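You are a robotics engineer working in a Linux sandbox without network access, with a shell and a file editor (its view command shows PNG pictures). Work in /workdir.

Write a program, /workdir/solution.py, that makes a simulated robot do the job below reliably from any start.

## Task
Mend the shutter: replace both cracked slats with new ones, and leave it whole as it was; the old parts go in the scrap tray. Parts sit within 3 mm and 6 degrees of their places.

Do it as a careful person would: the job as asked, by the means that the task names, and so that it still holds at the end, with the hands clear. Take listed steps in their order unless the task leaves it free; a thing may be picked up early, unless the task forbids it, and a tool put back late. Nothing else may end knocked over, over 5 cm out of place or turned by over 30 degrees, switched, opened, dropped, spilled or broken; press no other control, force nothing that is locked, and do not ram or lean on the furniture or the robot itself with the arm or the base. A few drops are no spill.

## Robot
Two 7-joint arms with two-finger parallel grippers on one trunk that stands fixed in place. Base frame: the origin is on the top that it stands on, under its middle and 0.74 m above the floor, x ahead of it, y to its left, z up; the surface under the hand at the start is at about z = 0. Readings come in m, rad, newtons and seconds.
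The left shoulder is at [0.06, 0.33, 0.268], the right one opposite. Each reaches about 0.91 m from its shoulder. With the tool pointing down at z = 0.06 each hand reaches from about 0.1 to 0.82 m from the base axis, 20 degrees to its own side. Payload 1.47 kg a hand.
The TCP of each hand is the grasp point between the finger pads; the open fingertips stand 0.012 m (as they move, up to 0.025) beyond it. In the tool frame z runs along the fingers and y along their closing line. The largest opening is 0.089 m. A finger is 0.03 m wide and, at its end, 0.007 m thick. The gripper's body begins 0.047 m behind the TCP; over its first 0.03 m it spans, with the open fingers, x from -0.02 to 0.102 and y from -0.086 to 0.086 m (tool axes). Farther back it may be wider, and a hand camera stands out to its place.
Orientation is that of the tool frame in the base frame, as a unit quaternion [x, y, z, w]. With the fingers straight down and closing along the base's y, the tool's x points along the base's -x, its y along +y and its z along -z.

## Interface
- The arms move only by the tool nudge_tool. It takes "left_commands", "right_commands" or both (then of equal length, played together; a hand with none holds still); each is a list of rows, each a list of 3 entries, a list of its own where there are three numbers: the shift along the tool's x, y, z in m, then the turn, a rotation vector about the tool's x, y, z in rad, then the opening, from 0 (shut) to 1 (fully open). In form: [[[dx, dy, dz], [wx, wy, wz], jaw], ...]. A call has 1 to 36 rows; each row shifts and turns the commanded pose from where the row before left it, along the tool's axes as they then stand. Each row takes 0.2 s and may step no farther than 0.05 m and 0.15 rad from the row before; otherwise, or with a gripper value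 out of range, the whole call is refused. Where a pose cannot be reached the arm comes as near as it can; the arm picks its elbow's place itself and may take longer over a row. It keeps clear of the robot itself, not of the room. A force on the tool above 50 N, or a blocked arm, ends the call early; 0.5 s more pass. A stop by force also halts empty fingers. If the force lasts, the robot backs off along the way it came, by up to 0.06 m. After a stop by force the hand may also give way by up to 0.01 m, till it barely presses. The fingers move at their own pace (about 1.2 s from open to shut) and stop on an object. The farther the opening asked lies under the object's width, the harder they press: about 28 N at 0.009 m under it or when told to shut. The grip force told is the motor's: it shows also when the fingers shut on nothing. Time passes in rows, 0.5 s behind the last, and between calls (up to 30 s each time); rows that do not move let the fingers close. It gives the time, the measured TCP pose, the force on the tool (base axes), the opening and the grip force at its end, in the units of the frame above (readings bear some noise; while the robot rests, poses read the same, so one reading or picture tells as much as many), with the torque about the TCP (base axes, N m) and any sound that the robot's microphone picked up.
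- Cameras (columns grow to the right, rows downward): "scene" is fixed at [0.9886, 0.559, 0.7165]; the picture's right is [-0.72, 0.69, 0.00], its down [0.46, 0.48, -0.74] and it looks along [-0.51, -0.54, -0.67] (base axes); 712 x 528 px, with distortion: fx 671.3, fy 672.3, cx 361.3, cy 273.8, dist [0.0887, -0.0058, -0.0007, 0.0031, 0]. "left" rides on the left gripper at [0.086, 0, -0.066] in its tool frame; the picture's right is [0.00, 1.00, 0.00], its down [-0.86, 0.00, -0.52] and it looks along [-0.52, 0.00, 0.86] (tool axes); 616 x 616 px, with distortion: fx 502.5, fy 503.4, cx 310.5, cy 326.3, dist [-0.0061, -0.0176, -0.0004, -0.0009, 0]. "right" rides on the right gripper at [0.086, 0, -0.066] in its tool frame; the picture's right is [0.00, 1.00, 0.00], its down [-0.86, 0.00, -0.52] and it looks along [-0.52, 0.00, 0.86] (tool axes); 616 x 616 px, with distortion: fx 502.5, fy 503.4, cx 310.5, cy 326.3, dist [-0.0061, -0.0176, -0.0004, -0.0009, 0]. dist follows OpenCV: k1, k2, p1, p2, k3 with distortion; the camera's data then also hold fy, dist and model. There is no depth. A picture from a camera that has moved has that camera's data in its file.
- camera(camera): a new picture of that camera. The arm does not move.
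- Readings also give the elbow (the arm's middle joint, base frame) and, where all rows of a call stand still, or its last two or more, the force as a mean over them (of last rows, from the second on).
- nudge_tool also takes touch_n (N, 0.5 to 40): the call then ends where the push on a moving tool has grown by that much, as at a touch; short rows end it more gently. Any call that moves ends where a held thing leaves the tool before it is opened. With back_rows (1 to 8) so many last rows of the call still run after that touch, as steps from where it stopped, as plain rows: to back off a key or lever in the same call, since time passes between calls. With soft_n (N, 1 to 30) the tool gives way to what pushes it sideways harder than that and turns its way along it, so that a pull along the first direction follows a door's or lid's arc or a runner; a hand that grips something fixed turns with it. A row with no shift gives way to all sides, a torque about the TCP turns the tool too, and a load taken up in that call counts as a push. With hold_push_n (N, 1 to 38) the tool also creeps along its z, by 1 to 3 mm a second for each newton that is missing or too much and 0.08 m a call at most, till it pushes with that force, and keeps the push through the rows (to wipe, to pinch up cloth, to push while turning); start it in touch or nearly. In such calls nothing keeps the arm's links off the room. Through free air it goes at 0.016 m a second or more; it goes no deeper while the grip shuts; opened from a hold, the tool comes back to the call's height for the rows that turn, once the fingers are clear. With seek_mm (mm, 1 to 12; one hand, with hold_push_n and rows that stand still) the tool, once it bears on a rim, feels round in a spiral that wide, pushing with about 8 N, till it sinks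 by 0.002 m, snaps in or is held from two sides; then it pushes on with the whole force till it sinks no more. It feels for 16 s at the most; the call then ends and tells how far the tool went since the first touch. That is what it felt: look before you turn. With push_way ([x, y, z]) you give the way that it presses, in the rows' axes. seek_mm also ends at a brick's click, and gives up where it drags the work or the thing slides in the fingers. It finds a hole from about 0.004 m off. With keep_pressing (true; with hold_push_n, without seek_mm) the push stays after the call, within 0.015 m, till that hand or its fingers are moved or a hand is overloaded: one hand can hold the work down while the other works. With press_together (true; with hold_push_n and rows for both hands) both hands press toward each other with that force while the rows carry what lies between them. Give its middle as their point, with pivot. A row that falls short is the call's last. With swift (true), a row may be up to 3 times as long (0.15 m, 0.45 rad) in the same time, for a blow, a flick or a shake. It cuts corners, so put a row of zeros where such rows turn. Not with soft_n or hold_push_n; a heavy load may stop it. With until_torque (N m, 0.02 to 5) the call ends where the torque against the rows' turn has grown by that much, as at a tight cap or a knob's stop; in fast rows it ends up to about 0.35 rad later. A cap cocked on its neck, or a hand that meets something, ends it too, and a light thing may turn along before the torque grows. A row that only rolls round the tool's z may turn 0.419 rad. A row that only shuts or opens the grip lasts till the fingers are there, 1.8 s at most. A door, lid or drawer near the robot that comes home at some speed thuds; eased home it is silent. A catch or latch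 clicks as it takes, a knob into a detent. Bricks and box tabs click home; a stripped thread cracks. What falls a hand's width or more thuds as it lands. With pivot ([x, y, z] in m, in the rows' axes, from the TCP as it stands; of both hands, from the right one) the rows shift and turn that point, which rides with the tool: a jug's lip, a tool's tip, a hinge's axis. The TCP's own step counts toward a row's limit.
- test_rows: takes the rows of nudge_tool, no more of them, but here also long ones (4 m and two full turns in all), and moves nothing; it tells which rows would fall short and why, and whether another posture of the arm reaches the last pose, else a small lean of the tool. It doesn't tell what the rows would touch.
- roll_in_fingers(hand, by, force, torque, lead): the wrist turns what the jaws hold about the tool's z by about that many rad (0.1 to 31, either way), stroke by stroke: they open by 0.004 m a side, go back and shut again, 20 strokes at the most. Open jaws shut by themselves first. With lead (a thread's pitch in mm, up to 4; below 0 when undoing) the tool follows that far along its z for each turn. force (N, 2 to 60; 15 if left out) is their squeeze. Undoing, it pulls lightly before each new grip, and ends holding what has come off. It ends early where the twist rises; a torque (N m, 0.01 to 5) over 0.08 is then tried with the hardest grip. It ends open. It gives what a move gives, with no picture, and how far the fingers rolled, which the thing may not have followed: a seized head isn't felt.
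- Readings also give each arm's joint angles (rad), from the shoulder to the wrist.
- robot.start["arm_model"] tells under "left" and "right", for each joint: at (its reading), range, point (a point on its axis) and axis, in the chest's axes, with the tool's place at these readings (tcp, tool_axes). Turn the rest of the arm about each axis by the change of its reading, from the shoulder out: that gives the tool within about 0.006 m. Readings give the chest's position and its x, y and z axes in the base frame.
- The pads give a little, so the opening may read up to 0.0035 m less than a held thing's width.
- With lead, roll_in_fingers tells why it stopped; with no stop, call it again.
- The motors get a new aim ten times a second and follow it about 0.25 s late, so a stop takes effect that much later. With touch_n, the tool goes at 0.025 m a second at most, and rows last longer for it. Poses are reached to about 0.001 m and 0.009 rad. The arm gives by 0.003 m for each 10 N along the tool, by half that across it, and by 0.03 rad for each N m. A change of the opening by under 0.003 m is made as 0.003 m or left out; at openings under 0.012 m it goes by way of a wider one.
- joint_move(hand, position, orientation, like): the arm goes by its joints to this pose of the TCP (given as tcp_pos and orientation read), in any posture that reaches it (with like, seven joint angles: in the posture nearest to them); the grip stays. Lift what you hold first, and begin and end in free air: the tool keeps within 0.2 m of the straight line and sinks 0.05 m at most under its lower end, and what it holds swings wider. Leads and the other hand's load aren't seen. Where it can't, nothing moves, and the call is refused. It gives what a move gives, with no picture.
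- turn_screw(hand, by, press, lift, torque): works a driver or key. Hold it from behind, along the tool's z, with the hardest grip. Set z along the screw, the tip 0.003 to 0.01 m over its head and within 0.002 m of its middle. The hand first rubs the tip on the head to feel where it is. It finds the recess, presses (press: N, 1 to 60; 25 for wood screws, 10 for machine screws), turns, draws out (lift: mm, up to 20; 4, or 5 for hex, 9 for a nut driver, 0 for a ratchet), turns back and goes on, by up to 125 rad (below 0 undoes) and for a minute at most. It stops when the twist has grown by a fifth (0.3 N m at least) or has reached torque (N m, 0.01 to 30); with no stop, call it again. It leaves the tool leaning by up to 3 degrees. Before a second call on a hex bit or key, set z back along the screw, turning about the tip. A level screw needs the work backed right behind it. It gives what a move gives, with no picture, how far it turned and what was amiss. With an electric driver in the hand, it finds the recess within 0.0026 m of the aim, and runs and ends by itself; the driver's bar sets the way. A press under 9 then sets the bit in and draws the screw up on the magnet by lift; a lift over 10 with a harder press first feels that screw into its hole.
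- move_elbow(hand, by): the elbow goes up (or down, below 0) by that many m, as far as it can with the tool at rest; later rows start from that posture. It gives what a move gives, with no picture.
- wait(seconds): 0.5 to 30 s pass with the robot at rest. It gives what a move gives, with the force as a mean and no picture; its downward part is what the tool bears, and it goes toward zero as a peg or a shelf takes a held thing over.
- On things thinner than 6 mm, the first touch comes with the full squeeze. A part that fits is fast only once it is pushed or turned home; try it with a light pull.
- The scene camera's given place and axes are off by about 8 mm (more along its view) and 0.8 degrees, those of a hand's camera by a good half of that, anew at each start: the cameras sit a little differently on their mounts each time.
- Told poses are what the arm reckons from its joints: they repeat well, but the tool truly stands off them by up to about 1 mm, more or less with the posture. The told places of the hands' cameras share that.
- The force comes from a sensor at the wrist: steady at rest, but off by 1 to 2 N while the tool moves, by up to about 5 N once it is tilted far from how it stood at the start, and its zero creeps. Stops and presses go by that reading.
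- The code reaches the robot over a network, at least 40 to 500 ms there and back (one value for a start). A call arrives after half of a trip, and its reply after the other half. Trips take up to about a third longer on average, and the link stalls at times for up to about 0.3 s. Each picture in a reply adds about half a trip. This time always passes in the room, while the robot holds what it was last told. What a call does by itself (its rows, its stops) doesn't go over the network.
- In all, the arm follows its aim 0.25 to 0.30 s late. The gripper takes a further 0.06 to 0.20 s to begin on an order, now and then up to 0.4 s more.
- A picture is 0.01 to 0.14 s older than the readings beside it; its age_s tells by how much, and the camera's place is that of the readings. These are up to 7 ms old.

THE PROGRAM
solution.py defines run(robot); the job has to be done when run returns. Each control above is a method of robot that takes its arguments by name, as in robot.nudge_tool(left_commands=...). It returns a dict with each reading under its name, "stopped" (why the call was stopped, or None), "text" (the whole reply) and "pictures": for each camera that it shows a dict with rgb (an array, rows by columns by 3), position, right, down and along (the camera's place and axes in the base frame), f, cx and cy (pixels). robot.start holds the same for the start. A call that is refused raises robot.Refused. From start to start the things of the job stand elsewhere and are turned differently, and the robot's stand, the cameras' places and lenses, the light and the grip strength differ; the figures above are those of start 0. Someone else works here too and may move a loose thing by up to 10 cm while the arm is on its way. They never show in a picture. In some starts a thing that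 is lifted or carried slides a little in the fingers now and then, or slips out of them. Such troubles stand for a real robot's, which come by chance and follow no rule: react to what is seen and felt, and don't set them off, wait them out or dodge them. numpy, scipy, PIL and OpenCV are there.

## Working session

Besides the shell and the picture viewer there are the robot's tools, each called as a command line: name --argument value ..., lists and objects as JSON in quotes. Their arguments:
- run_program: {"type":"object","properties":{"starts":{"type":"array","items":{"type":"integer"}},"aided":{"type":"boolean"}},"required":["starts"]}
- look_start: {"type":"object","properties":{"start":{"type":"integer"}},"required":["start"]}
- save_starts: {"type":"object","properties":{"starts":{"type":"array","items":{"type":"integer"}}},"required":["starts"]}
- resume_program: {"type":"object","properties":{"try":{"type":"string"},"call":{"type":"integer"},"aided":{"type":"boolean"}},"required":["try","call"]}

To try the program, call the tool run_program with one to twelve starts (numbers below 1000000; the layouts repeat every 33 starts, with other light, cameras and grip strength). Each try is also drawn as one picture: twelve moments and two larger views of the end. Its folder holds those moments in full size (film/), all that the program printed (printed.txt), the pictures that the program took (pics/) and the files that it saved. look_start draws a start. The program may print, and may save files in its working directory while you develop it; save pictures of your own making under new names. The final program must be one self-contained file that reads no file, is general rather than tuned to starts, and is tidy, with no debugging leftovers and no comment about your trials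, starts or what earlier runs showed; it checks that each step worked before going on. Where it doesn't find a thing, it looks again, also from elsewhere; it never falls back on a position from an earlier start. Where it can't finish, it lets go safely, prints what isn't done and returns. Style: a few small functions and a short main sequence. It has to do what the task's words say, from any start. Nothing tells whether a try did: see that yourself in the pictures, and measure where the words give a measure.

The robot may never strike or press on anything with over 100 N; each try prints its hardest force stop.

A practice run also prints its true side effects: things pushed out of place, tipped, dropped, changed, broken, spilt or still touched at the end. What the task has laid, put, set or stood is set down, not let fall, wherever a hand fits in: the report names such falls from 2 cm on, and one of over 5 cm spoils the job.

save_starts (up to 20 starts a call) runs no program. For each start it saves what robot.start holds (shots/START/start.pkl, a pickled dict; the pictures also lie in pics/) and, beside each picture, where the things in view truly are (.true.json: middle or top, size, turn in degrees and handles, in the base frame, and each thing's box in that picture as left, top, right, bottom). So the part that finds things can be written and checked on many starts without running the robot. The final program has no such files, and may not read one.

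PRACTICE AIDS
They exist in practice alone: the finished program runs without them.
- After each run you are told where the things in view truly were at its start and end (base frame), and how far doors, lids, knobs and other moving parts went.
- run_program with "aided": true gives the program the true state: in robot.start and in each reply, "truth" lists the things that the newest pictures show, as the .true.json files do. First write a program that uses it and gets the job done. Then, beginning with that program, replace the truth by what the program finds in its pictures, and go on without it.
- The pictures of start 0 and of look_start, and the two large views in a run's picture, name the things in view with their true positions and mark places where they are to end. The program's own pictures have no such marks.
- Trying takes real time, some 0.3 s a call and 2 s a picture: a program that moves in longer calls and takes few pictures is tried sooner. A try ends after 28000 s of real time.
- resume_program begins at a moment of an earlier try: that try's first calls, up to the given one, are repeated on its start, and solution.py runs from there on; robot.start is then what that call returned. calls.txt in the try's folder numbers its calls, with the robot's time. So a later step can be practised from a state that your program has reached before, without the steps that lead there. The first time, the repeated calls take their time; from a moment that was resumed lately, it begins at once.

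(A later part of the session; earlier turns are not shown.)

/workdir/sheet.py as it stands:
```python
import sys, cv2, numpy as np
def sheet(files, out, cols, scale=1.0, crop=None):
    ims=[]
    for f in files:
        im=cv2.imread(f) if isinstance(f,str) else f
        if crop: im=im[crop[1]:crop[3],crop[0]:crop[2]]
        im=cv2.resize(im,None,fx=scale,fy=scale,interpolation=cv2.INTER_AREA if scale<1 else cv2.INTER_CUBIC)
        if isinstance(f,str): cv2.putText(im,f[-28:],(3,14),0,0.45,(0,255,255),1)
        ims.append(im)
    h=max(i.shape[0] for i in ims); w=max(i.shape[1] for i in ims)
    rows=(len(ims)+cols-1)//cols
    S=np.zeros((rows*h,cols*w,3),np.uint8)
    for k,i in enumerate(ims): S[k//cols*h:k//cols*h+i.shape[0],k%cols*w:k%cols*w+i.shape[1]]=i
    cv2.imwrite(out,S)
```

View /workdir/v/a.png

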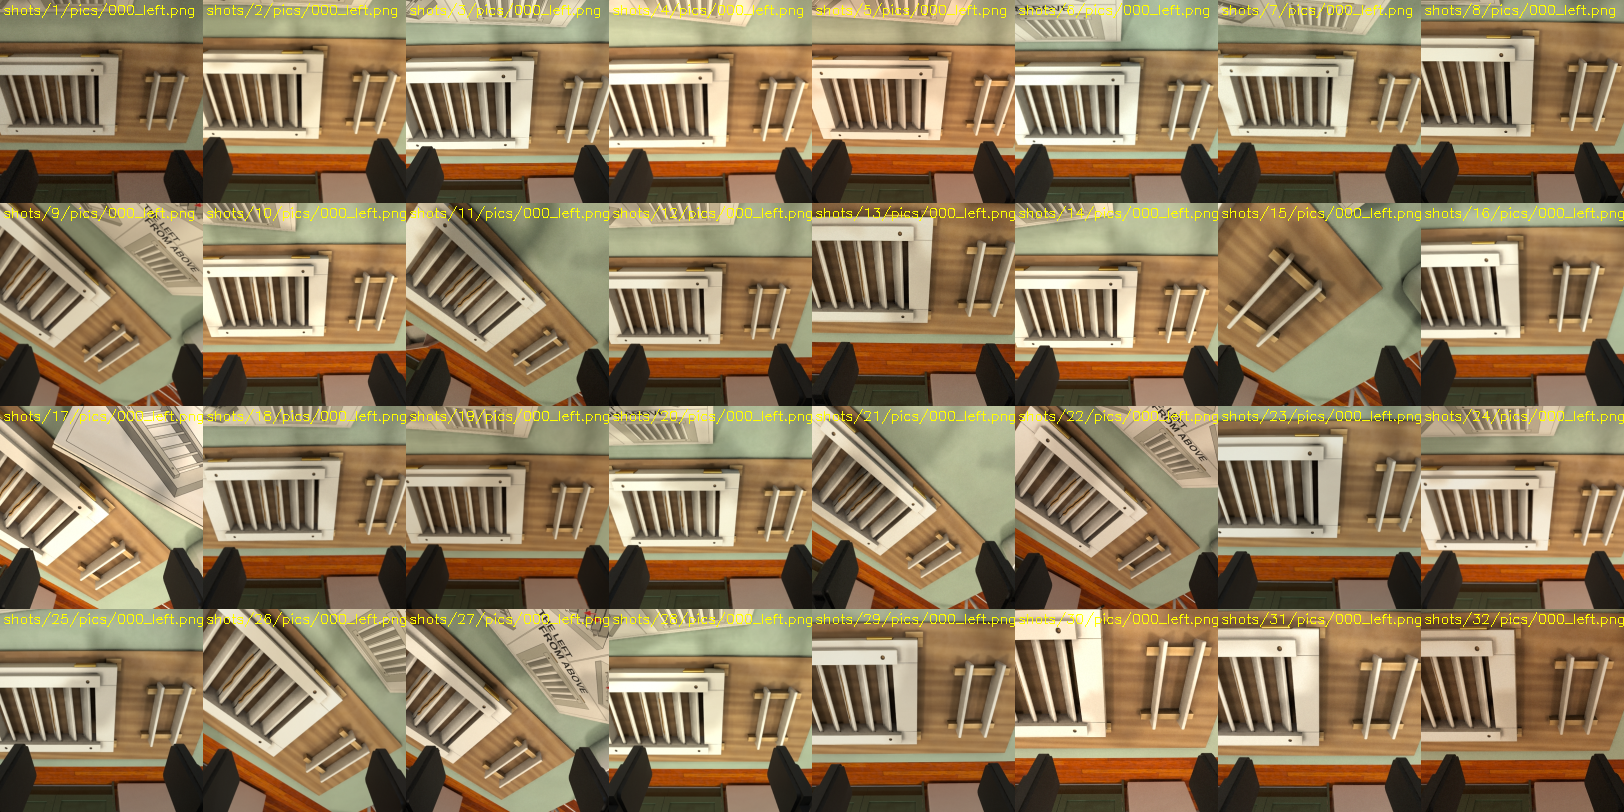

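```bash
cd /workdir; cat > vis.py <<'E'
import itertools
import cv2
import numpy as np
from scipy.ndimage import gaussian_filter1d, map_coordinates
from scipy.optimize import least_squares
from scipy.spatial.transform import Rotation

def place(x=0.0, y=0.0, z=0.0, yaw=0.0, roll=0.0, pitch=0.0):
    pose = np.eye(4)
    pose[:3, :3] = Rotation.from_euler("ZXY", [yaw, roll, pitch], degrees=True).as_matrix()
    pose[:3, 3] = x, y, z
    return pose

def twist(step):
    pose = place(*step[:3])
    pose[:3, :3] = Rotation.from_rotvec(step[3:]).as_matrix()
    return pose

def untwist(pose):
    return np.r_[pose[:3, 3], Rotation.from_matrix(pose[:3, :3]).as_rotvec()]

def apply(pose, points):
    return np.asarray(points, float) @ pose[:3, :3].T + pose[:3, 3]

def ramp(x, zero, one):
    return np.clip((x - zero) / (one - zero), 0, 1)

inv = np.linalg.inv

class View:
    def __init__(self, picture, mount=np.eye(4)):
        self.lens, self.mount = picture, mount
        self.told = place(*picture["position"])
        axes = np.column_stack([picture[k] for k in ("right", "down", "along")])
        self.told[:3, :3] = Rotation.from_matrix(axes).as_matrix()
        rgb = picture["rgb"].astype(np.float32)
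        self.blue = rgb[..., 2]
        r, g, b = cv2.split(cv2.GaussianBlur(rgb, (0, 0), 0.8) + 1)
        warm, ruddy = (r - b) / (r + b), (r - g) / (r + g)
        self.white = ramp(warm, 0.29, 0.21) * ramp(b, 45, 70)
        self.wood = ramp(warm, 0.21, 0.29) * ramp(ruddy, 0.28, 0.22)
        self.red = ramp(ruddy, 0.22, 0.28) * ramp(warm, 0.75, 0.68)
        black = (r < 60) & (warm < 0.25)
        black[:int(0.6 * len(black))] = False
        self.clear = 1 - cv2.dilate(black.astype(np.float32), np.ones((9, 9)))

    def project(self, points, nudge=np.eye(4)):
        local = apply(inv(self.told @ self.mount @ nudge), points)
        depth = np.maximum(local[..., 2], 1e-3)
        x, y = np.clip(local[..., 0] / depth, -1.2, 1.2), np.clip(local[..., 1] / depth, -1.2, 1.2)
        k1, k2, p1, p2, k3 = self.lens.get("dist", np.zeros(5))
        rr = x * x + y * y
        scale = 1 + rr * (k1 + rr * (k2 + rr * k3))
        column = x * scale + 2 * p1 * x * y + p2 * (rr + 2 * x * x)
        row = y * scale + p1 * (rr + 2 * y * y) + 2 * p2 * x * y
        return np.stack([column * self.lens["f"] + self.lens["cx"],
                         row * self.lens.get("fy", self.lens["f"]) + self.lens["cy"]], -1)

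    @staticmethod
    def sample(image, pixels):
        return map_coordinates(image, [pixels[..., 1], pixels[..., 0]], order=1)

    def edges(self, segments, reach):
        a, b = self.project(segments[:, 0]), self.project(segments[:, 1])
        along = (b - a) / np.maximum(np.linalg.norm(b - a, axis=1, keepdims=True), 1e-6)
        normal, middle = along[:, ::-1] * (1, -1), self.project(segments.mean(1))
        steps = np.arange(-reach - 2, reach + 2.1, 0.5)
        lines = middle[:, None] + steps[:, None] * normal[:, None]
        seen = self.sample(self.clear, lines).min(1) > 0.5
        profile = sum(self.sample(self.blue, lines + k * along[:, None]) for k in (-1, 0, 1)) / 3
        rise = gaussian_filter1d(profile, 1.5, order=1) * 2
        best = (rise * np.exp(-0.5 * (steps / reach) ** 2))[:, 4:-4].argmax(1) + 4
        index = np.arange(len(best))
        best += (rise[index[:, None], best[:, None] + (-1, 0, 1)]).argmax(1) - 1
        before, peak, after = (rise[index, best + k] for k in (-1, 0, 1))
        sharp = seen & (peak > 5) & (peak >= before) & (peak >= after)
        shift = steps[best] + 0.25 * (after - before) / np.maximum(2 * peak - before - after, 1e-6)
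        return seen, sharp, normal, middle + shift[:, None] * normal

def polyline(corners, pitch):
    pieces = []
    for a, b in zip(corners[:-1], corners[1:]):
        stops = np.linspace(a, b, int(np.ceil(np.linalg.norm(np.subtract(b, a)) / pitch)) + 1)
        pieces.append(np.stack([stops[:-1], stops[1:]], 1))
    return np.concatenate(pieces)

def circle(x, y, z, radius, count=16):
    turn = np.linspace(0, -2 * np.pi, count + 1)
    return np.column_stack([x + radius * np.cos(turn), y + radius * np.sin(turn), np.full(count + 1, z)])

def silhouette(view, pose, corners, pitch):
    order = cv2.convexHull(view.project(apply(pose, corners)).astype(np.float32), clockwise=True, returnPoints=False)[:, 0]
    return polyline(corners[np.r_[order, order[0]]], pitch)

def fit(views, outline, pose, slack, reaches=(12, 6, 3), mount_slack=np.zeros(6), dbg=None):
    scale, x = np.r_[slack, mount_slack], np.zeros(12)
    start, mount = pose, views[0].mount
    for reach in reaches:
        hits, wanted = [], 0
        for view in views:
            segments = outline(view, pose)
            seen, sharp, normal, found = view.edges(apply(pose, segments), reach)
            hits.append((view, segments.mean(1)[sharp], normal[sharp], found[sharp]))
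            wanted += seen.sum()
        for view in views:
            view.mount = mount
        def misfit(x):
            moved, nudge = start @ twist(x[:6] * scale[:6]), twist(x[6:] * scale[6:])
            return np.concatenate([((v.project(apply(moved, p), nudge) - f) * n).sum(1) for v, p, n, f in hits])
        soft = reach / 4
        def cost(x):
            gap = misfit(x)
            return np.r_[np.sign(gap) * soft * np.sqrt(np.log1p((gap / soft) ** 2)), x]
        x = least_squares(cost, x, max_nfev=12).x
        gaps = misfit(x)
        pose = start @ twist(x[:6] * scale[:6])
        for view in views:
            view.mount = mount @ twist(x[6:] * scale[6:])
    if dbg is not None: dbg.update(hits=hits,gaps=gaps)
    return pose, (np.abs(gaps) < 1.5).sum() / max(wanted, 20)

def match(views, layers, centre, span, yaws, cell):
    size = max(np.hypot(abs(x) + dx / 2, abs(y) + dy / 2) for _, _, boxes in layers for x, y, dx, dy, _ in boxes)
    half, rim = int(span / cell), int(size / cell) + 1
    axis = np.arange(-half - rim, half + rim + 1) * cell
    gx, gy = np.meshgrid(axis, axis)
    maps = []
    for colour, z, _ in layers:
        points = apply(centre, np.dstack([gx, gy, np.full_like(gx, z)]))
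        pixels = [v.project(points) for v in views]
        seen = sum(v.sample(v.clear, p) for v, p in zip(views, pixels))
        total = sum(v.sample(v.clear * (2 * getattr(v, colour) - 1), p) for v, p in zip(views, pixels))
        maps.append((total / np.maximum(seen, 1)).astype(np.float32))
    kx, ky = np.meshgrid(*[np.arange(-rim, rim + 1) * cell] * 2)
    best = -np.inf, None
    for yaw in yaws:
        c, s = np.cos(np.radians(yaw)), np.sin(np.radians(yaw))
        u, v, score = c * kx + s * ky, c * ky - s * kx, 0
        for image, (_, _, boxes) in zip(maps, layers):
            kernel = sum(w * cell ** 2 / (dx * dy) * ramp(abs(u - x), (dx + cell) / 2, (dx - cell) / 2) * ramp(abs(v - y), (dy + cell) / 2, (dy - cell) / 2)
                         for x, y, dx, dy, w in boxes)
            score = score + cv2.matchTemplate(image, kernel.astype(np.float32), cv2.TM_CCORR)
        _, top, _, (column, row) = cv2.minMaxLoc(score)
        if top > best[0]:
            best = top, centre @ place((column - half) * cell, (row - half) * cell, yaw=yaw)
    return best[1], best[0]
E
cat > dv.py <<'E'
from vis import *
import pickle, json, glob
np.set_printoptions(precision=4,suppress=True,linewidth=200)
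def load(run,n,cam='left',mount=np.eye(4)):
    r=pickle.load(open(f'{glob.glob(f"runs/{run}*")[0]}/{n}.pkl','rb')); v=View(r['pictures'][cam],mount); v.truth=r.get('truth'); return v
def yawof(P): return np.degrees(np.arctan2(P[1,0],P[0,0]))
def draw(view,segs,dbg=None,k=0,scale=1):
    im=cv2.resize(view.lens['rgb'][:,:,::-1],None,fx=scale,fy=scale,interpolation=cv2.INTER_CUBIC)
    f=lambda p:tuple(int(round(((c+0.5)*scale-0.5)*16)) for c in p)
    for s in segs:
        a,b=view.project(s); cv2.line(im,f(a),f(b),(255,0,0),1,cv2.LINE_AA,4)
    if dbg:
        for p in dbg['hits'][k][3]: cv2.circle(im,f(p),14,(0,0,255),-1,cv2.LINE_AA,4)
    return im
def topdown(view,pose,z,ur,vr,cell=0.00025):
    gu,gv=np.meshgrid(np.arange(*ur,cell),np.arange(vr[1],vr[0],-cell))
    px=view.project(apply(pose,np.dstack([gu,gv,np.full_like(gu,z)]))).astype(np.float32)
    return cv2.remap(view.lens['rgb'][:,:,::-1].copy(),px[...,0],px[...,1],cv2.INTER_CUBIC)
E
cat > t1.py <<'E'
from dv import *
import time
ring=lambda dx,dy,w,wt:[(s*dx,0,w,2*dy,wt/4) for s in(1,-1)]+[(0,s*dy,2*dx,w,wt/4) for s in (1,-1)]
LAY=[('white',0.046,ring(0.1,0.15,0.03,0.4)),('wood',0.01,[(0,.21,.26,.04,.1),(0,-.21,.26,.04,.1),(.155,0,.03,.8,.15),(0,.385,.28,.04,.1)]),('red',0.02,[(0.01,-.31,.18,.08,.15)])]
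for i in range(33):
    T=json.load(open(f'shots/{i}/pics/000_scene.true.json'))['things']; s=pickle.load(open(f'shots/{i}/start.pkl','rb'))
    st=[t for t in T if t['name']=='cover strip']; c=np.mean([t['centre'] for t in st],0); c[2]=0
    t=time.time()
    V=[View(p) for p in s['pictures'].values()]
    P,sc=match(V,LAY,place(0.45,0),0.4,range(-180,180,3),0.008)
    print(i,(P[:2,3]-c[:2])*1000,round(yawof(P)-st[0]['yaw']+90,1),round(sc,2),round(time.time()-t,1))
E
python3 t1.py
```

```text
0 [-3.  4.] 0.0 0.94 0.8
1 [  5. -10.] 0.0 0.87 0.8
2 [-3.  6.] 0.0 0.81 0.7
3 [5. 6.] 0.0 0.87 0.7
4 [5. 6.] 0.0 0.9 0.7
5 [-3. -4.] 0.0 0.9 0.7
6 [-19.  12.] 0.0 0.79 0.8
7 [  5. -12.] 0.0 0.85 0.8
8 [  5. -12.] 0.0 0.93 0.7
9 [-6.  3.] 0.0 0.86 0.7
10 [13.  0.] 0.0 0.92 0.8
11 [10. 10.] 0.0 0.73 0.8
12 [  5. -12.] 0.0 0.87 0.7
13 [ 5. 12.] 0.0 0.9 0.7
14 [-3. -4.] 0.0 0.9 0.7
15 [ 9. -5.] 0.0 0.89 0.6
16 [-3. -4.] 0.0 0.9 0.7
17 [ 1. -5.] 0.0 0.91 0.7
18 [-11.   4.] 0.0 0.87 0.7
19 [-3.  4.] 0.0 0.8 0.7
20 [ 5. -6.] 0.0 0.79 0.7
21 [2.  1.5] 0.0 0.81 0.7
22 [2. 3.] 0.0 0.91 0.7
23 [-3. -4.] 0.0 0.79 0.7
24 [  5. -12.] 0.0 0.85 0.7
25 [-3. -2.] 0.0 0.87 0.7
26 [ 2. -5.] 0.0 0.83 0.7
27 [10. -5.] 0.0 0.88 0.7
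28 [-3. -2.] 0.0 0.92 0.6
29 [-3. -2.] 0.0 0.8 0.7
30 [ 7. -2.] 0.0 0.94 0.7
31 [  5. -12.] 0.0 0.91 0.7
32 [7. 4.] 0.0 0.92 0.7
```

```bash
cd /workdir; cat > t2.py <<'E'
from dv import *
def closed(hv=0.11,hu=0.089,hr=0.00375,fu=0.115,fv=0.17,su=0.077):
    def f(view,pose):
        S=[polyline(circle(a*hu,b*hv,0.059,hr),1) for a in(1,-1) for b in (1,-1)]
        eye=apply(inv(pose),view.told[:3,3])
        C=np.array([(fu,-fv,.046),(fu,fv,.046),(-fu,fv,.046),(-fu,-fv,.046),(fu,-fv,.046)])
        for a,b in zip(C[:-1],C[1:]):
            if np.cross(b-a,eye-a)[2]>0: S.append(polyline([a,b],0.01))
        return np.concatenate(S)
    return f
if __name__=='__main__':
  for name,vals in dict(hv=[.108,.109,.11,.111,.112,.113],hu=[.088,.089,.09],hr=[.0034,.0037,.004],fu=[.114,.115,.116],fv=[.169,.17,.171]).items():
    for val in vals:
        V=[load('005',n) for n in ['v0','v1','v2','v3','v4']]; d={}
        P,q=fit(V,closed(**{name:val}),place(0.485,0.06),[.02,.02,.0005,.002,.002,.05],(20,10,5,3),[.005]*3+[.01]*3,d)
        print(name,val,round(q,3),np.median(abs(d['gaps'])).round(3),P[:3,3],round(yawof(P),2),untwist(V[0].mount)*1000)
E
python3 t2.py
```

```text
hv 0.108 0.679 0.449 [0.4852 0.0602 0.0004] -0.61 [-3.2426  1.0263 -2.4897  2.8702 -3.6706 10.7516]
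hv 0.109 0.879 0.516 [0.4851 0.0602 0.0003] -0.46 [-3.3449  1.347  -2.0268  3.5511 -2.9294  8.5824]
hv 0.11 0.978 0.23 [0.4852 0.0604 0.0005] -0.27 [-3.2661  0.8561 -2.6624  2.0426 -2.4007  5.5591]
hv 0.111 0.955 0.306 [0.4853 0.0604 0.001 ] -0.35 [-3.6266  1.0602 -3.6982  1.9782 -1.7067  7.1537]
hv 0.112 0.778 0.363 [0.4853 0.0606 0.0004] -0.37 [-3.331   0.8845 -3.1956  2.3215 -2.6448  7.4248]
hv 0.113 0.69 0.288 [0.4853 0.0605 0.0003] -0.42 [-3.0437  0.9681 -2.9324  2.6237 -3.5556  8.0036]
hu 0.088 0.851 0.39 [0.4853 0.0604 0.0005] -0.47 [-2.9208  0.6184 -2.732   1.4942 -3.8541  8.3864]
hu 0.089 0.978 0.23 [0.4852 0.0604 0.0005] -0.27 [-3.2661  0.8561 -2.6624  2.0426 -2.4007  5.5591]
hu 0.09 0.905 0.387 [0.4852 0.0605 0.0004] -0.39 [-3.305   0.2649 -3.1244  0.8844 -2.9198  7.5483]
hr 0.0034 0.975 0.278 [0.4852 0.0604 0.0005] -0.4 [-3.181   0.8888 -2.7423  2.2279 -3.0512  7.455 ]
hr 0.0037 0.978 0.223 [0.4852 0.0604 0.0005] -0.26 [-3.2843  0.8533 -2.6505  2.0228 -2.3184  5.4348]
hr 0.004 0.967 0.316 [0.4853 0.0604 0.0005] -0.44 [-3.0375  0.8842 -2.8303  2.2653 -3.5732  7.9217]
fu 0.114 0.957 0.482 [0.4851 0.0604 0.0006] -0.38 [-3.4831  0.1362 -2.146   0.2168 -2.0542  7.7063]
fu 0.115 0.978 0.23 [0.4852 0.0604 0.0005] -0.27 [-3.2661  0.8561 -2.6624  2.0426 -2.4007  5.5591]
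fu 0.116 0.836 0.395 [0.4853 0.0604 0.0004] -0.2 [-3.2647  0.7994 -2.6934  1.6185 -2.2524  4.5168]
fv 0.169 0.933 0.31 [0.4852 0.0604 0.0007] -0.16 [-3.0547  1.5012 -2.506   4.0363 -2.7145  3.5252]
fv 0.17 0.978 0.23 [0.4852 0.0604 0.0005] -0.27 [-3.2661  0.8561 -2.6624  2.0426 -2.4007  5.5591]
fv 0.171 0.949 0.418 [0.4852 0.0603 0.0002] -0.52 [-3.1518  0.2834 -2.7067  0.4497 -3.5367  9.7734]
```

```bash
cd /workdir; cat > t3.py <<'E'
from t2 import *
V=[load('005',n) for n in ['v0','v1','v2','v3','v4']]
P,q=fit(V,closed(hr=.0037),place(0.485,0.06),[.02,.02,.0005,.002,.002,.05],(20,10,5,3,3),[.005]*3+[.01]*3)
M=V[0].mount; np.save('m0.npy',M)
def opened(iu=0.076,gu=0.085,v0=0.006,v1=0.0164,pr=0.003,pz=0.055,slats=False):
    def f(view,pose):
        S=[]
        for a in (1,-1):
            for b in (1,-1):
                S.append(silhouette(view,pose,np.vstack([circle(a*.089,b*.11,.046,pr),circle(a*.089,b*.11,pz-.001,pr),circle(a*.089,b*.11,pz,pr-.001)]),0.002)[:,::-1])
            for v in np.arange(-.1,.11,.04):
                C=np.array([(a*iu,v+v0,.046),(a*gu,v+v0,.046),(a*gu,v+v1,.046),(a*iu,v+v1,.046)])
                S.append(polyline(C[::-a],0.003))
                C=np.array([(a*iu,v+v0-0.003,.046),(a*iu,v+v1-0.037,.046)])
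                S.append(polyline(C[::a],0.006))
        eye=apply(inv(pose),view.told[:3,3]); fu,fv=.115,.17
        C=np.array([(fu,-fv,.046),(fu,fv,.046),(-fu,fv,.046),(-fu,-fv,.046),(fu,-fv,.046)])
        for a,b in zip(C[:-1],C[1:]):
            if np.cross(b-a,eye-a)[2]>0: S.append(polyline([a,b],0.01))
        return np.concatenate(S)
    return f
if __name__=='__main__':
  views=[('004','c0'),('004','c1'),('004','c2'),('004','c3'),('005','op0'),('005','oh1'),('005','ni0')]
  for name,vals in dict(iu=[.075,.0755,.076,.0765,.077],gu=[.0845,.085,.0855,.086],v0=[.005,.0055,.006,.0065,.007],v1=[.0155,.016,.0165,.017,.0175],pr=[.0027,.003,.0033],pz=[.054,.055,.056]).items():
    for val in vals:
        out=[]
        for r,n in views:
            v=load(r,n,mount=M); d={}
            Q,q=fit([v],opened(**{name:val}),P,[.005,.005,.002,.005,.005,.02],(12,6,3),dbg=d)
            out.append(np.mean(np.minimum(abs(d['gaps']),1.5)))
        print(name,val,np.round(out,2),np.mean(out).round(3))
  ims=[]
  for r,n in [views[1],views[2],views[4],views[6]]:
    v=load(r,n,mount=M); d={}
    Q,q=fit([v],opened(),P,[.005,.005,.002,.005,.005,.02],(12,6,3),dbg=d); print(Q[:3,3],yawof(Q),q)
    ims.append(draw(v,apply(Q,opened()(v,Q)),d,scale=1.3))
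  from sheet import sheet
  sheet(ims,'v/a.png',2)
E
python3 t3.py
```

```text
iu 0.075 [0.45 0.5  0.65 0.45 0.45 0.44 0.37] 0.475
iu 0.0755 [0.48 0.51 0.65 0.47 0.47 0.43 0.38] 0.484
iu 0.076 [0.48 0.54 0.7  0.49 0.52 0.6  0.43] 0.539
iu 0.0765 [0.42 0.56 0.6  0.45 0.55 0.51 0.51] 0.514
iu 0.077 [0.31 0.4  0.41 0.29 0.36 0.32 0.3 ] 0.341
gu 0.0845 [0.6  0.78 0.78 0.6  0.61 0.51 0.62] 0.644
gu 0.085 [0.48 0.54 0.7  0.49 0.52 0.6  0.43] 0.539
gu 0.0855 [0.47 0.51 0.68 0.53 0.54 0.43 0.49] 0.522
gu 0.086 [0.57 0.69 0.73 0.63 0.65 0.49 0.51] 0.61
v0 0.005 [0.56 0.64 0.68 0.74 0.75 0.69 0.68] 0.677
v0 0.0055 [0.53 0.62 0.8  0.66 0.58 0.67 0.67] 0.648
v0 0.006 [0.48 0.54 0.7  0.49 0.52 0.6  0.43] 0.539
v0 0.0065 [0.53 0.54 0.53 0.39 0.54 0.49 0.57] 0.513
v0 0.007 [0.59 0.63 0.72 0.54 0.61 0.56 0.58] 0.607
v1 0.0155 [0.55 0.57 0.69 0.54 0.51 0.49 0.72] 0.58
v1 0.016 [0.45 0.45 0.49 0.4  0.42 0.37 0.41] 0.427
v1 0.0165 [0.5  0.59 0.77 0.52 0.57 0.63 0.5 ] 0.581
v1 0.017 [0.58 0.67 0.79 0.59 0.65 0.64 0.55] 0.639
v1 0.0175 [0.6  0.64 0.68 0.56 0.64 0.64 0.57] 0.619
pr 0.0027 [0.57 0.64 0.7  0.57 0.59 0.64 0.56] 0.612
pr 0.003 [0.48 0.54 0.7  0.49 0.52 0.6  0.43] 0.539
pr 0.0033 [0.54 0.61 0.7  0.59 0.72 0.66 0.72] 0.65
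pz 0.054 [0.53 0.62 0.7  0.6  0.64 0.68 0.57] 0.621
pz 0.055 [0.48 0.54 0.7  0.49 0.52 0.6  0.43] 0.539
pz 0.056 [0.47 0.61 0.7  0.59 0.62 0.71 0.55] 0.61
[0.4859 0.0611 0.0002] -0.08296295210770031 0.832
[0.4862 0.0604 0.0007] -0.2280886766824846 0.8714285714285714
[0.4856 0.0607 0.0014] -0.205736627290525 0.8260869565217391
[0.4856 0.0611 0.0011] -0.30078320658644925 0.8333333333333334
```

View /workdir/v/a.png

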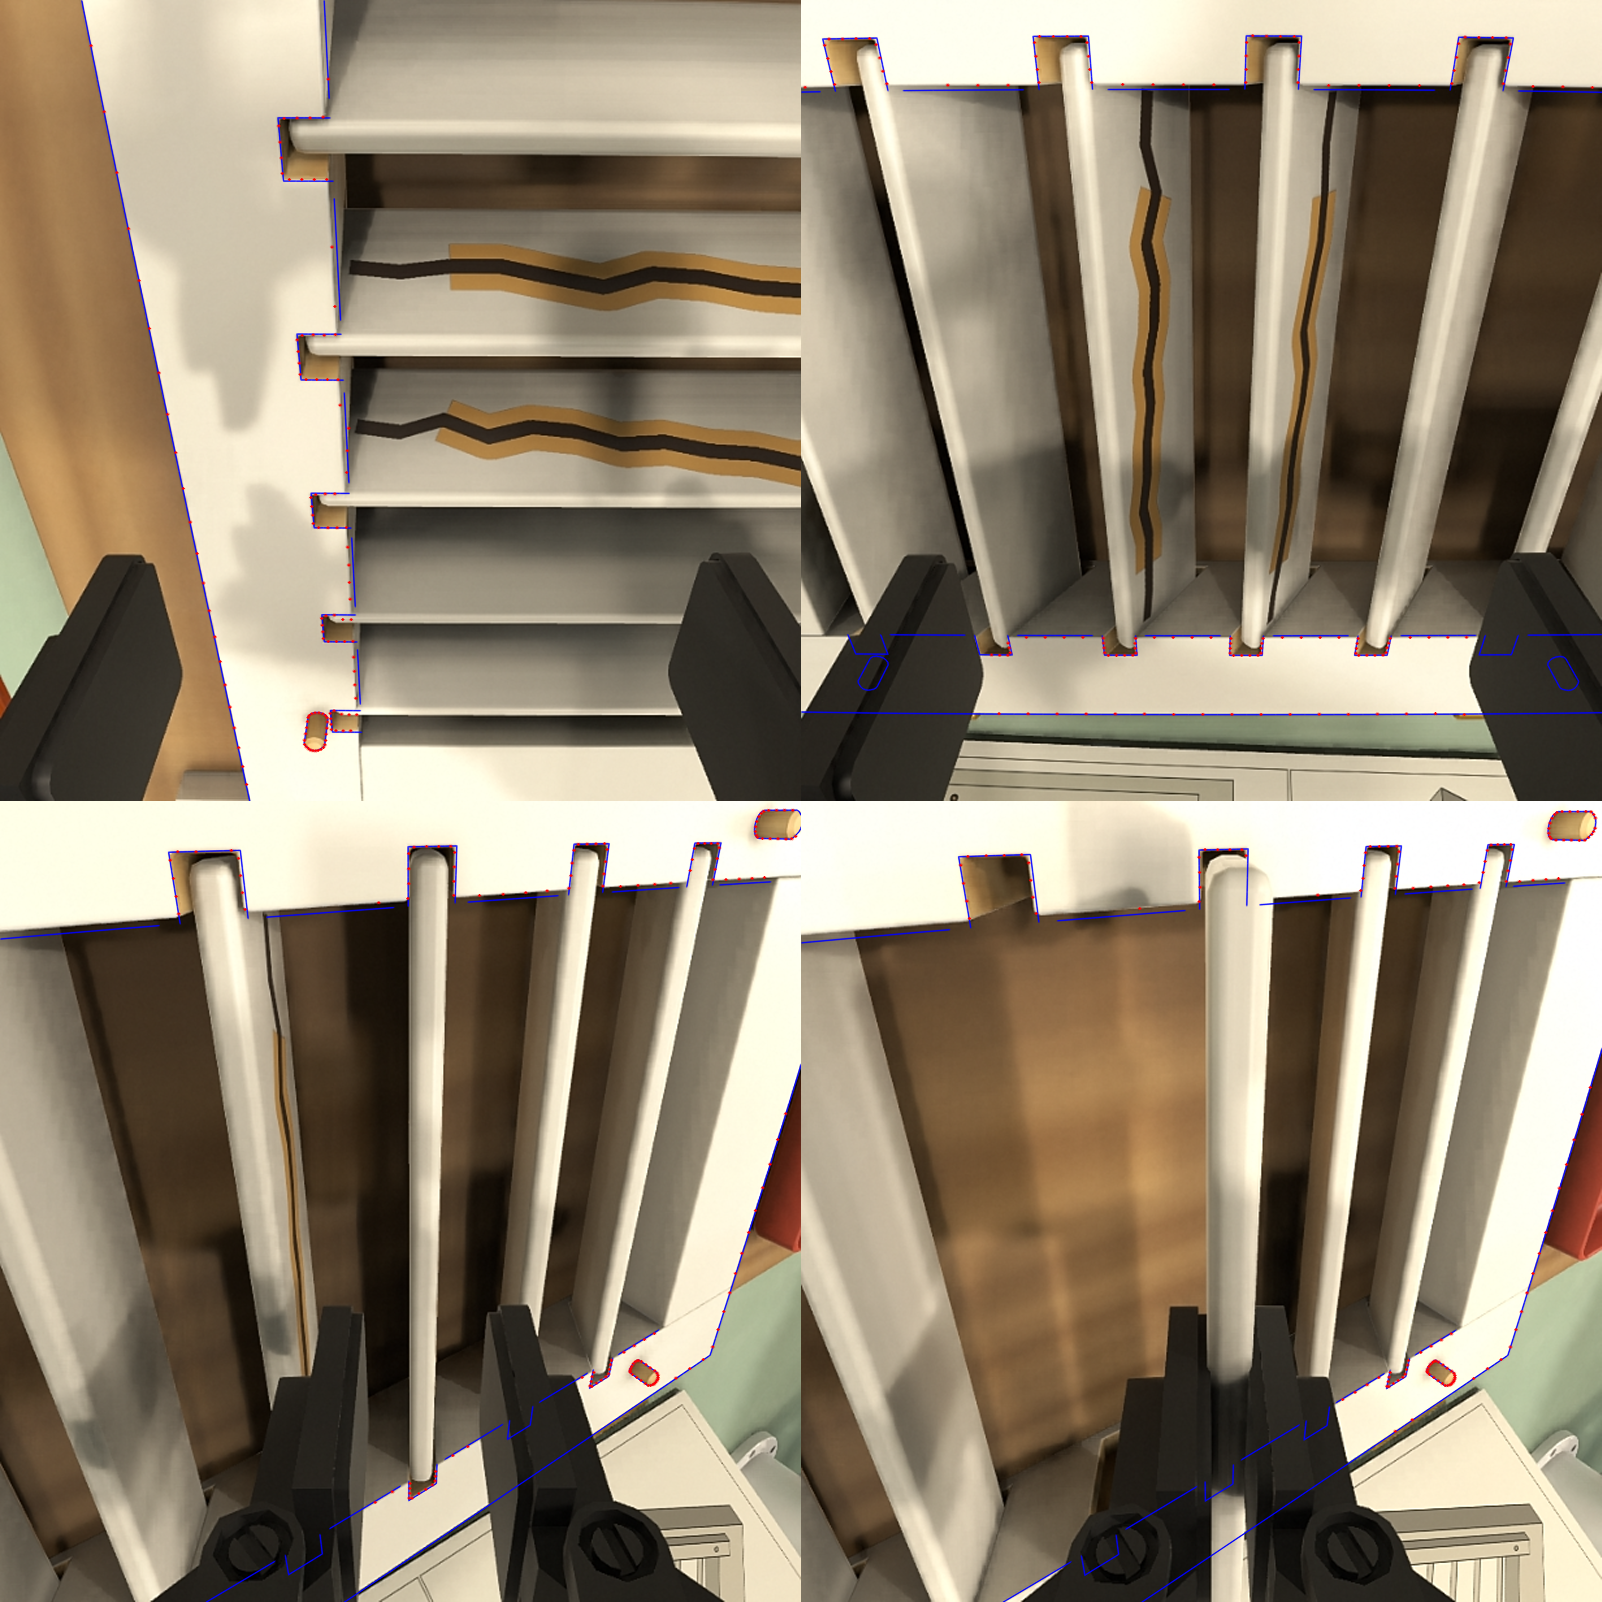

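```bash
cd /workdir; cat > t4.py <<'E'
from dv import *
from sheet import sheet
M=np.load('m0.npy')
CAM=place(0.086,0,-0.066); t=np.radians(31.13); CAM[:3,:3]=np.array([[0,1,0],[-np.cos(t),0,-np.sin(t)],[-np.sin(t),0,np.cos(t)]]).T
def rounded(size,r):
    ball=np.array([d for d in itertools.product((-1,0,1),repeat=3) if any(d)],float); ball/=np.linalg.norm(ball,axis=1,keepdims=True)
    return np.array([c*(np.array(size)/2-r)+b*r for c in itertools.product((-1,1),repeat=3) for b in ball if (b*c>=0).all()])
def slat(r):
    C=rounded((.168,.007,.036),r)
    def f(view,pose): return silhouette(view,pose,C,0.003)
    return f
def strip(r=0.0007):
    C=rounded((.27,.024,.013),r)
    def f(view,pose): return np.concatenate([silhouette(view,pose,C,0.003)]+[polyline(circle(s*.11,0,.0065,.0037,24),1) for s in (1,-1)])
    return f
if __name__=='__main__':
  ims=[]
  for r in (0.002,0.0025,0.003):
   for n in ['oh0','ot0','oh1','ot1','nh0','ni0','nj0','nh1','ni1','nj1']:
    v=load('005',n,mount=M); d={}; tool=v.told@inv(CAM)
    Q,q=fit([v],slat(r),tool@inv(place(z=.02,roll=180)),[.003,.001,.003,.01,.05,.01],(16,8,3),dbg=d)
    print(r,n,np.round(untwist(inv(tool@inv(place(z=.02,roll=180)))@Q)*([1000]*3+[57.3]*3),2),round(q,2),np.median(abs(d['gaps'])).round(2))
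    if r==0.0025 and n in('ot0','ni1'): ims.append(draw(v,apply(Q,slat(r)(v,Q)),d,scale=1.3))
  for n in ['sh1','sh-1','ph-1','pi-1','pj-1']:
    v=load('005',n,mount=M); d={}; tool=v.told@inv(CAM); N=tool@inv(place(x=.04,z=.0205,roll=180))
    Q,q=fit([v],strip(),N,[.003,.001,.003,.01,.05,.01],(20,8,3),dbg=d)
    print(n,np.round(untwist(inv(N)@Q)*([1000]*3+[57.3]*3),2),round(q,2),np.median(abs(d['gaps'])).round(2))
    if n in('ph-1','pi-1'): ims.append(draw(v,apply(Q,strip()(v,Q)),d,scale=1.3))
  sheet(ims,'v/a.png',2)
E
python3 t4.py
```

```text
0.002 oh0 [ 0.63 -0.04  1.6   0.29  1.3  -0.25] 0.81 0.14
0.002 ot0 [ 0.25 -0.14  1.28 -0.2  -0.51 -0.14] 0.98 0.09
0.002 oh1 [-0.47 -0.05  1.17 -0.21 -0.3  -0.19] 0.8 0.07
0.002 ot1 [ 0.95 -0.1   0.15  0.09  1.21 -0.33] 0.59 0.14
0.002 nh0 [-0.31 -0.13  0.56 -0.22 -0.4  -0.13] 1.0 0.09
0.002 ni0 [-0.02  0.03 -1.28 -0.13  0.29 -0.23] 0.81 0.07
0.002 nj0 [-0.26 -0.03 -2.06 -0.15 -0.43 -0.18] 0.89 0.06
0.002 nh1 [-0.8  -0.01  1.72 -0.06 -0.31 -0.16] 1.0 0.07
0.002 ni1 [-0.82 -0.11  1.11 -0.51 -0.7  -0.21] 0.77 0.13
0.002 nj1 [-0.94 -0.04  1.11 -0.14 -0.76 -0.17] 0.85 0.07
0.0025 oh0 [ 1.16 -0.07  1.25  0.15 -0.44 -0.16] 0.76 0.09
0.0025 ot0 [ 0.48 -0.11  1.94 -0.13 -0.39 -0.16] 0.98 0.07
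0.0025 oh1 [-0.28 -0.03  1.58 -0.14 -0.39 -0.19] 0.8 0.07
0.0025 ot1 [ 1.03 -0.1   0.35  0.13  1.13 -0.34] 0.59 0.22
0.0025 nh0 [-0.06 -0.09  1.15 -0.13 -0.35 -0.15] 1.0 0.05
0.0025 ni0 [ 0.11  0.05 -1.08 -0.06  0.01 -0.22] 0.82 0.06
0.0025 nj0 [ 0.   -0.01 -1.42 -0.09 -0.32 -0.17] 0.89 0.07
0.0025 nh1 [-0.59 -0.    1.57  0.13 -0.28 -0.19] 1.0 0.05
0.0025 ni1 [-0.72 -0.11  1.63 -0.52 -0.7  -0.2 ] 0.73 0.12
0.0025 nj1 [-0.68 -0.02  1.73 -0.09 -0.64 -0.17] 0.87 0.08
0.003 oh0 [ 0.72 -0.09  1.5   0.37  0.43 -0.2 ] 0.95 0.09
0.003 ot0 [ 0.18 -0.28  1.79 -0.9  -1.01 -0.19] 0.66 0.21
0.003 oh1 [-0.06 -0.08  1.02  0.21 -0.31 -0.17] 0.81 0.05
0.003 ot1 [-0.16  0.11  0.99  0.3   7.83 -1.2 ] 0.81 0.37
0.003 nh0 [ 0.18 -0.06  1.64 -0.08 -0.33 -0.17] 0.98 0.07
0.003 ni0 [ 0.36  0.04 -0.5  -0.03  0.12 -0.21] 0.81 0.05
0.003 nj0 [ 0.24 -0.01 -0.95 -0.07 -0.31 -0.17] 0.92 0.07
0.003 nh1 [-0.37 -0.06  1.32  0.26 -0.31 -0.18] 0.98 0.07
0.003 ni1 [-0.59 -0.14  2.27 -0.57 -0.65 -0.18] 0.72 0.11
0.003 nj1 [-0.39 -0.06  1.31  0.22 -0.37 -0.17] 0.88 0.06
sh1 [-0.91 -0.02 -1.24  0.2  -0.19 -0.02] 0.76 0.37
sh-1 [-0.95 -0.17 -0.46  0.06  0.14  0.04] 0.85 0.27
ph-1 [-1.92  0.12  0.37 -0.05 -0.25 -0.34] 1.0 0.1
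pi-1 [-1.84  0.06 -0.12  0.17 -0.56 -0.29] 0.89 0.31
pj-1 [-1.86  0.02 -0.41  0.13 -0.72 -0.25] 0.88 0.31
```

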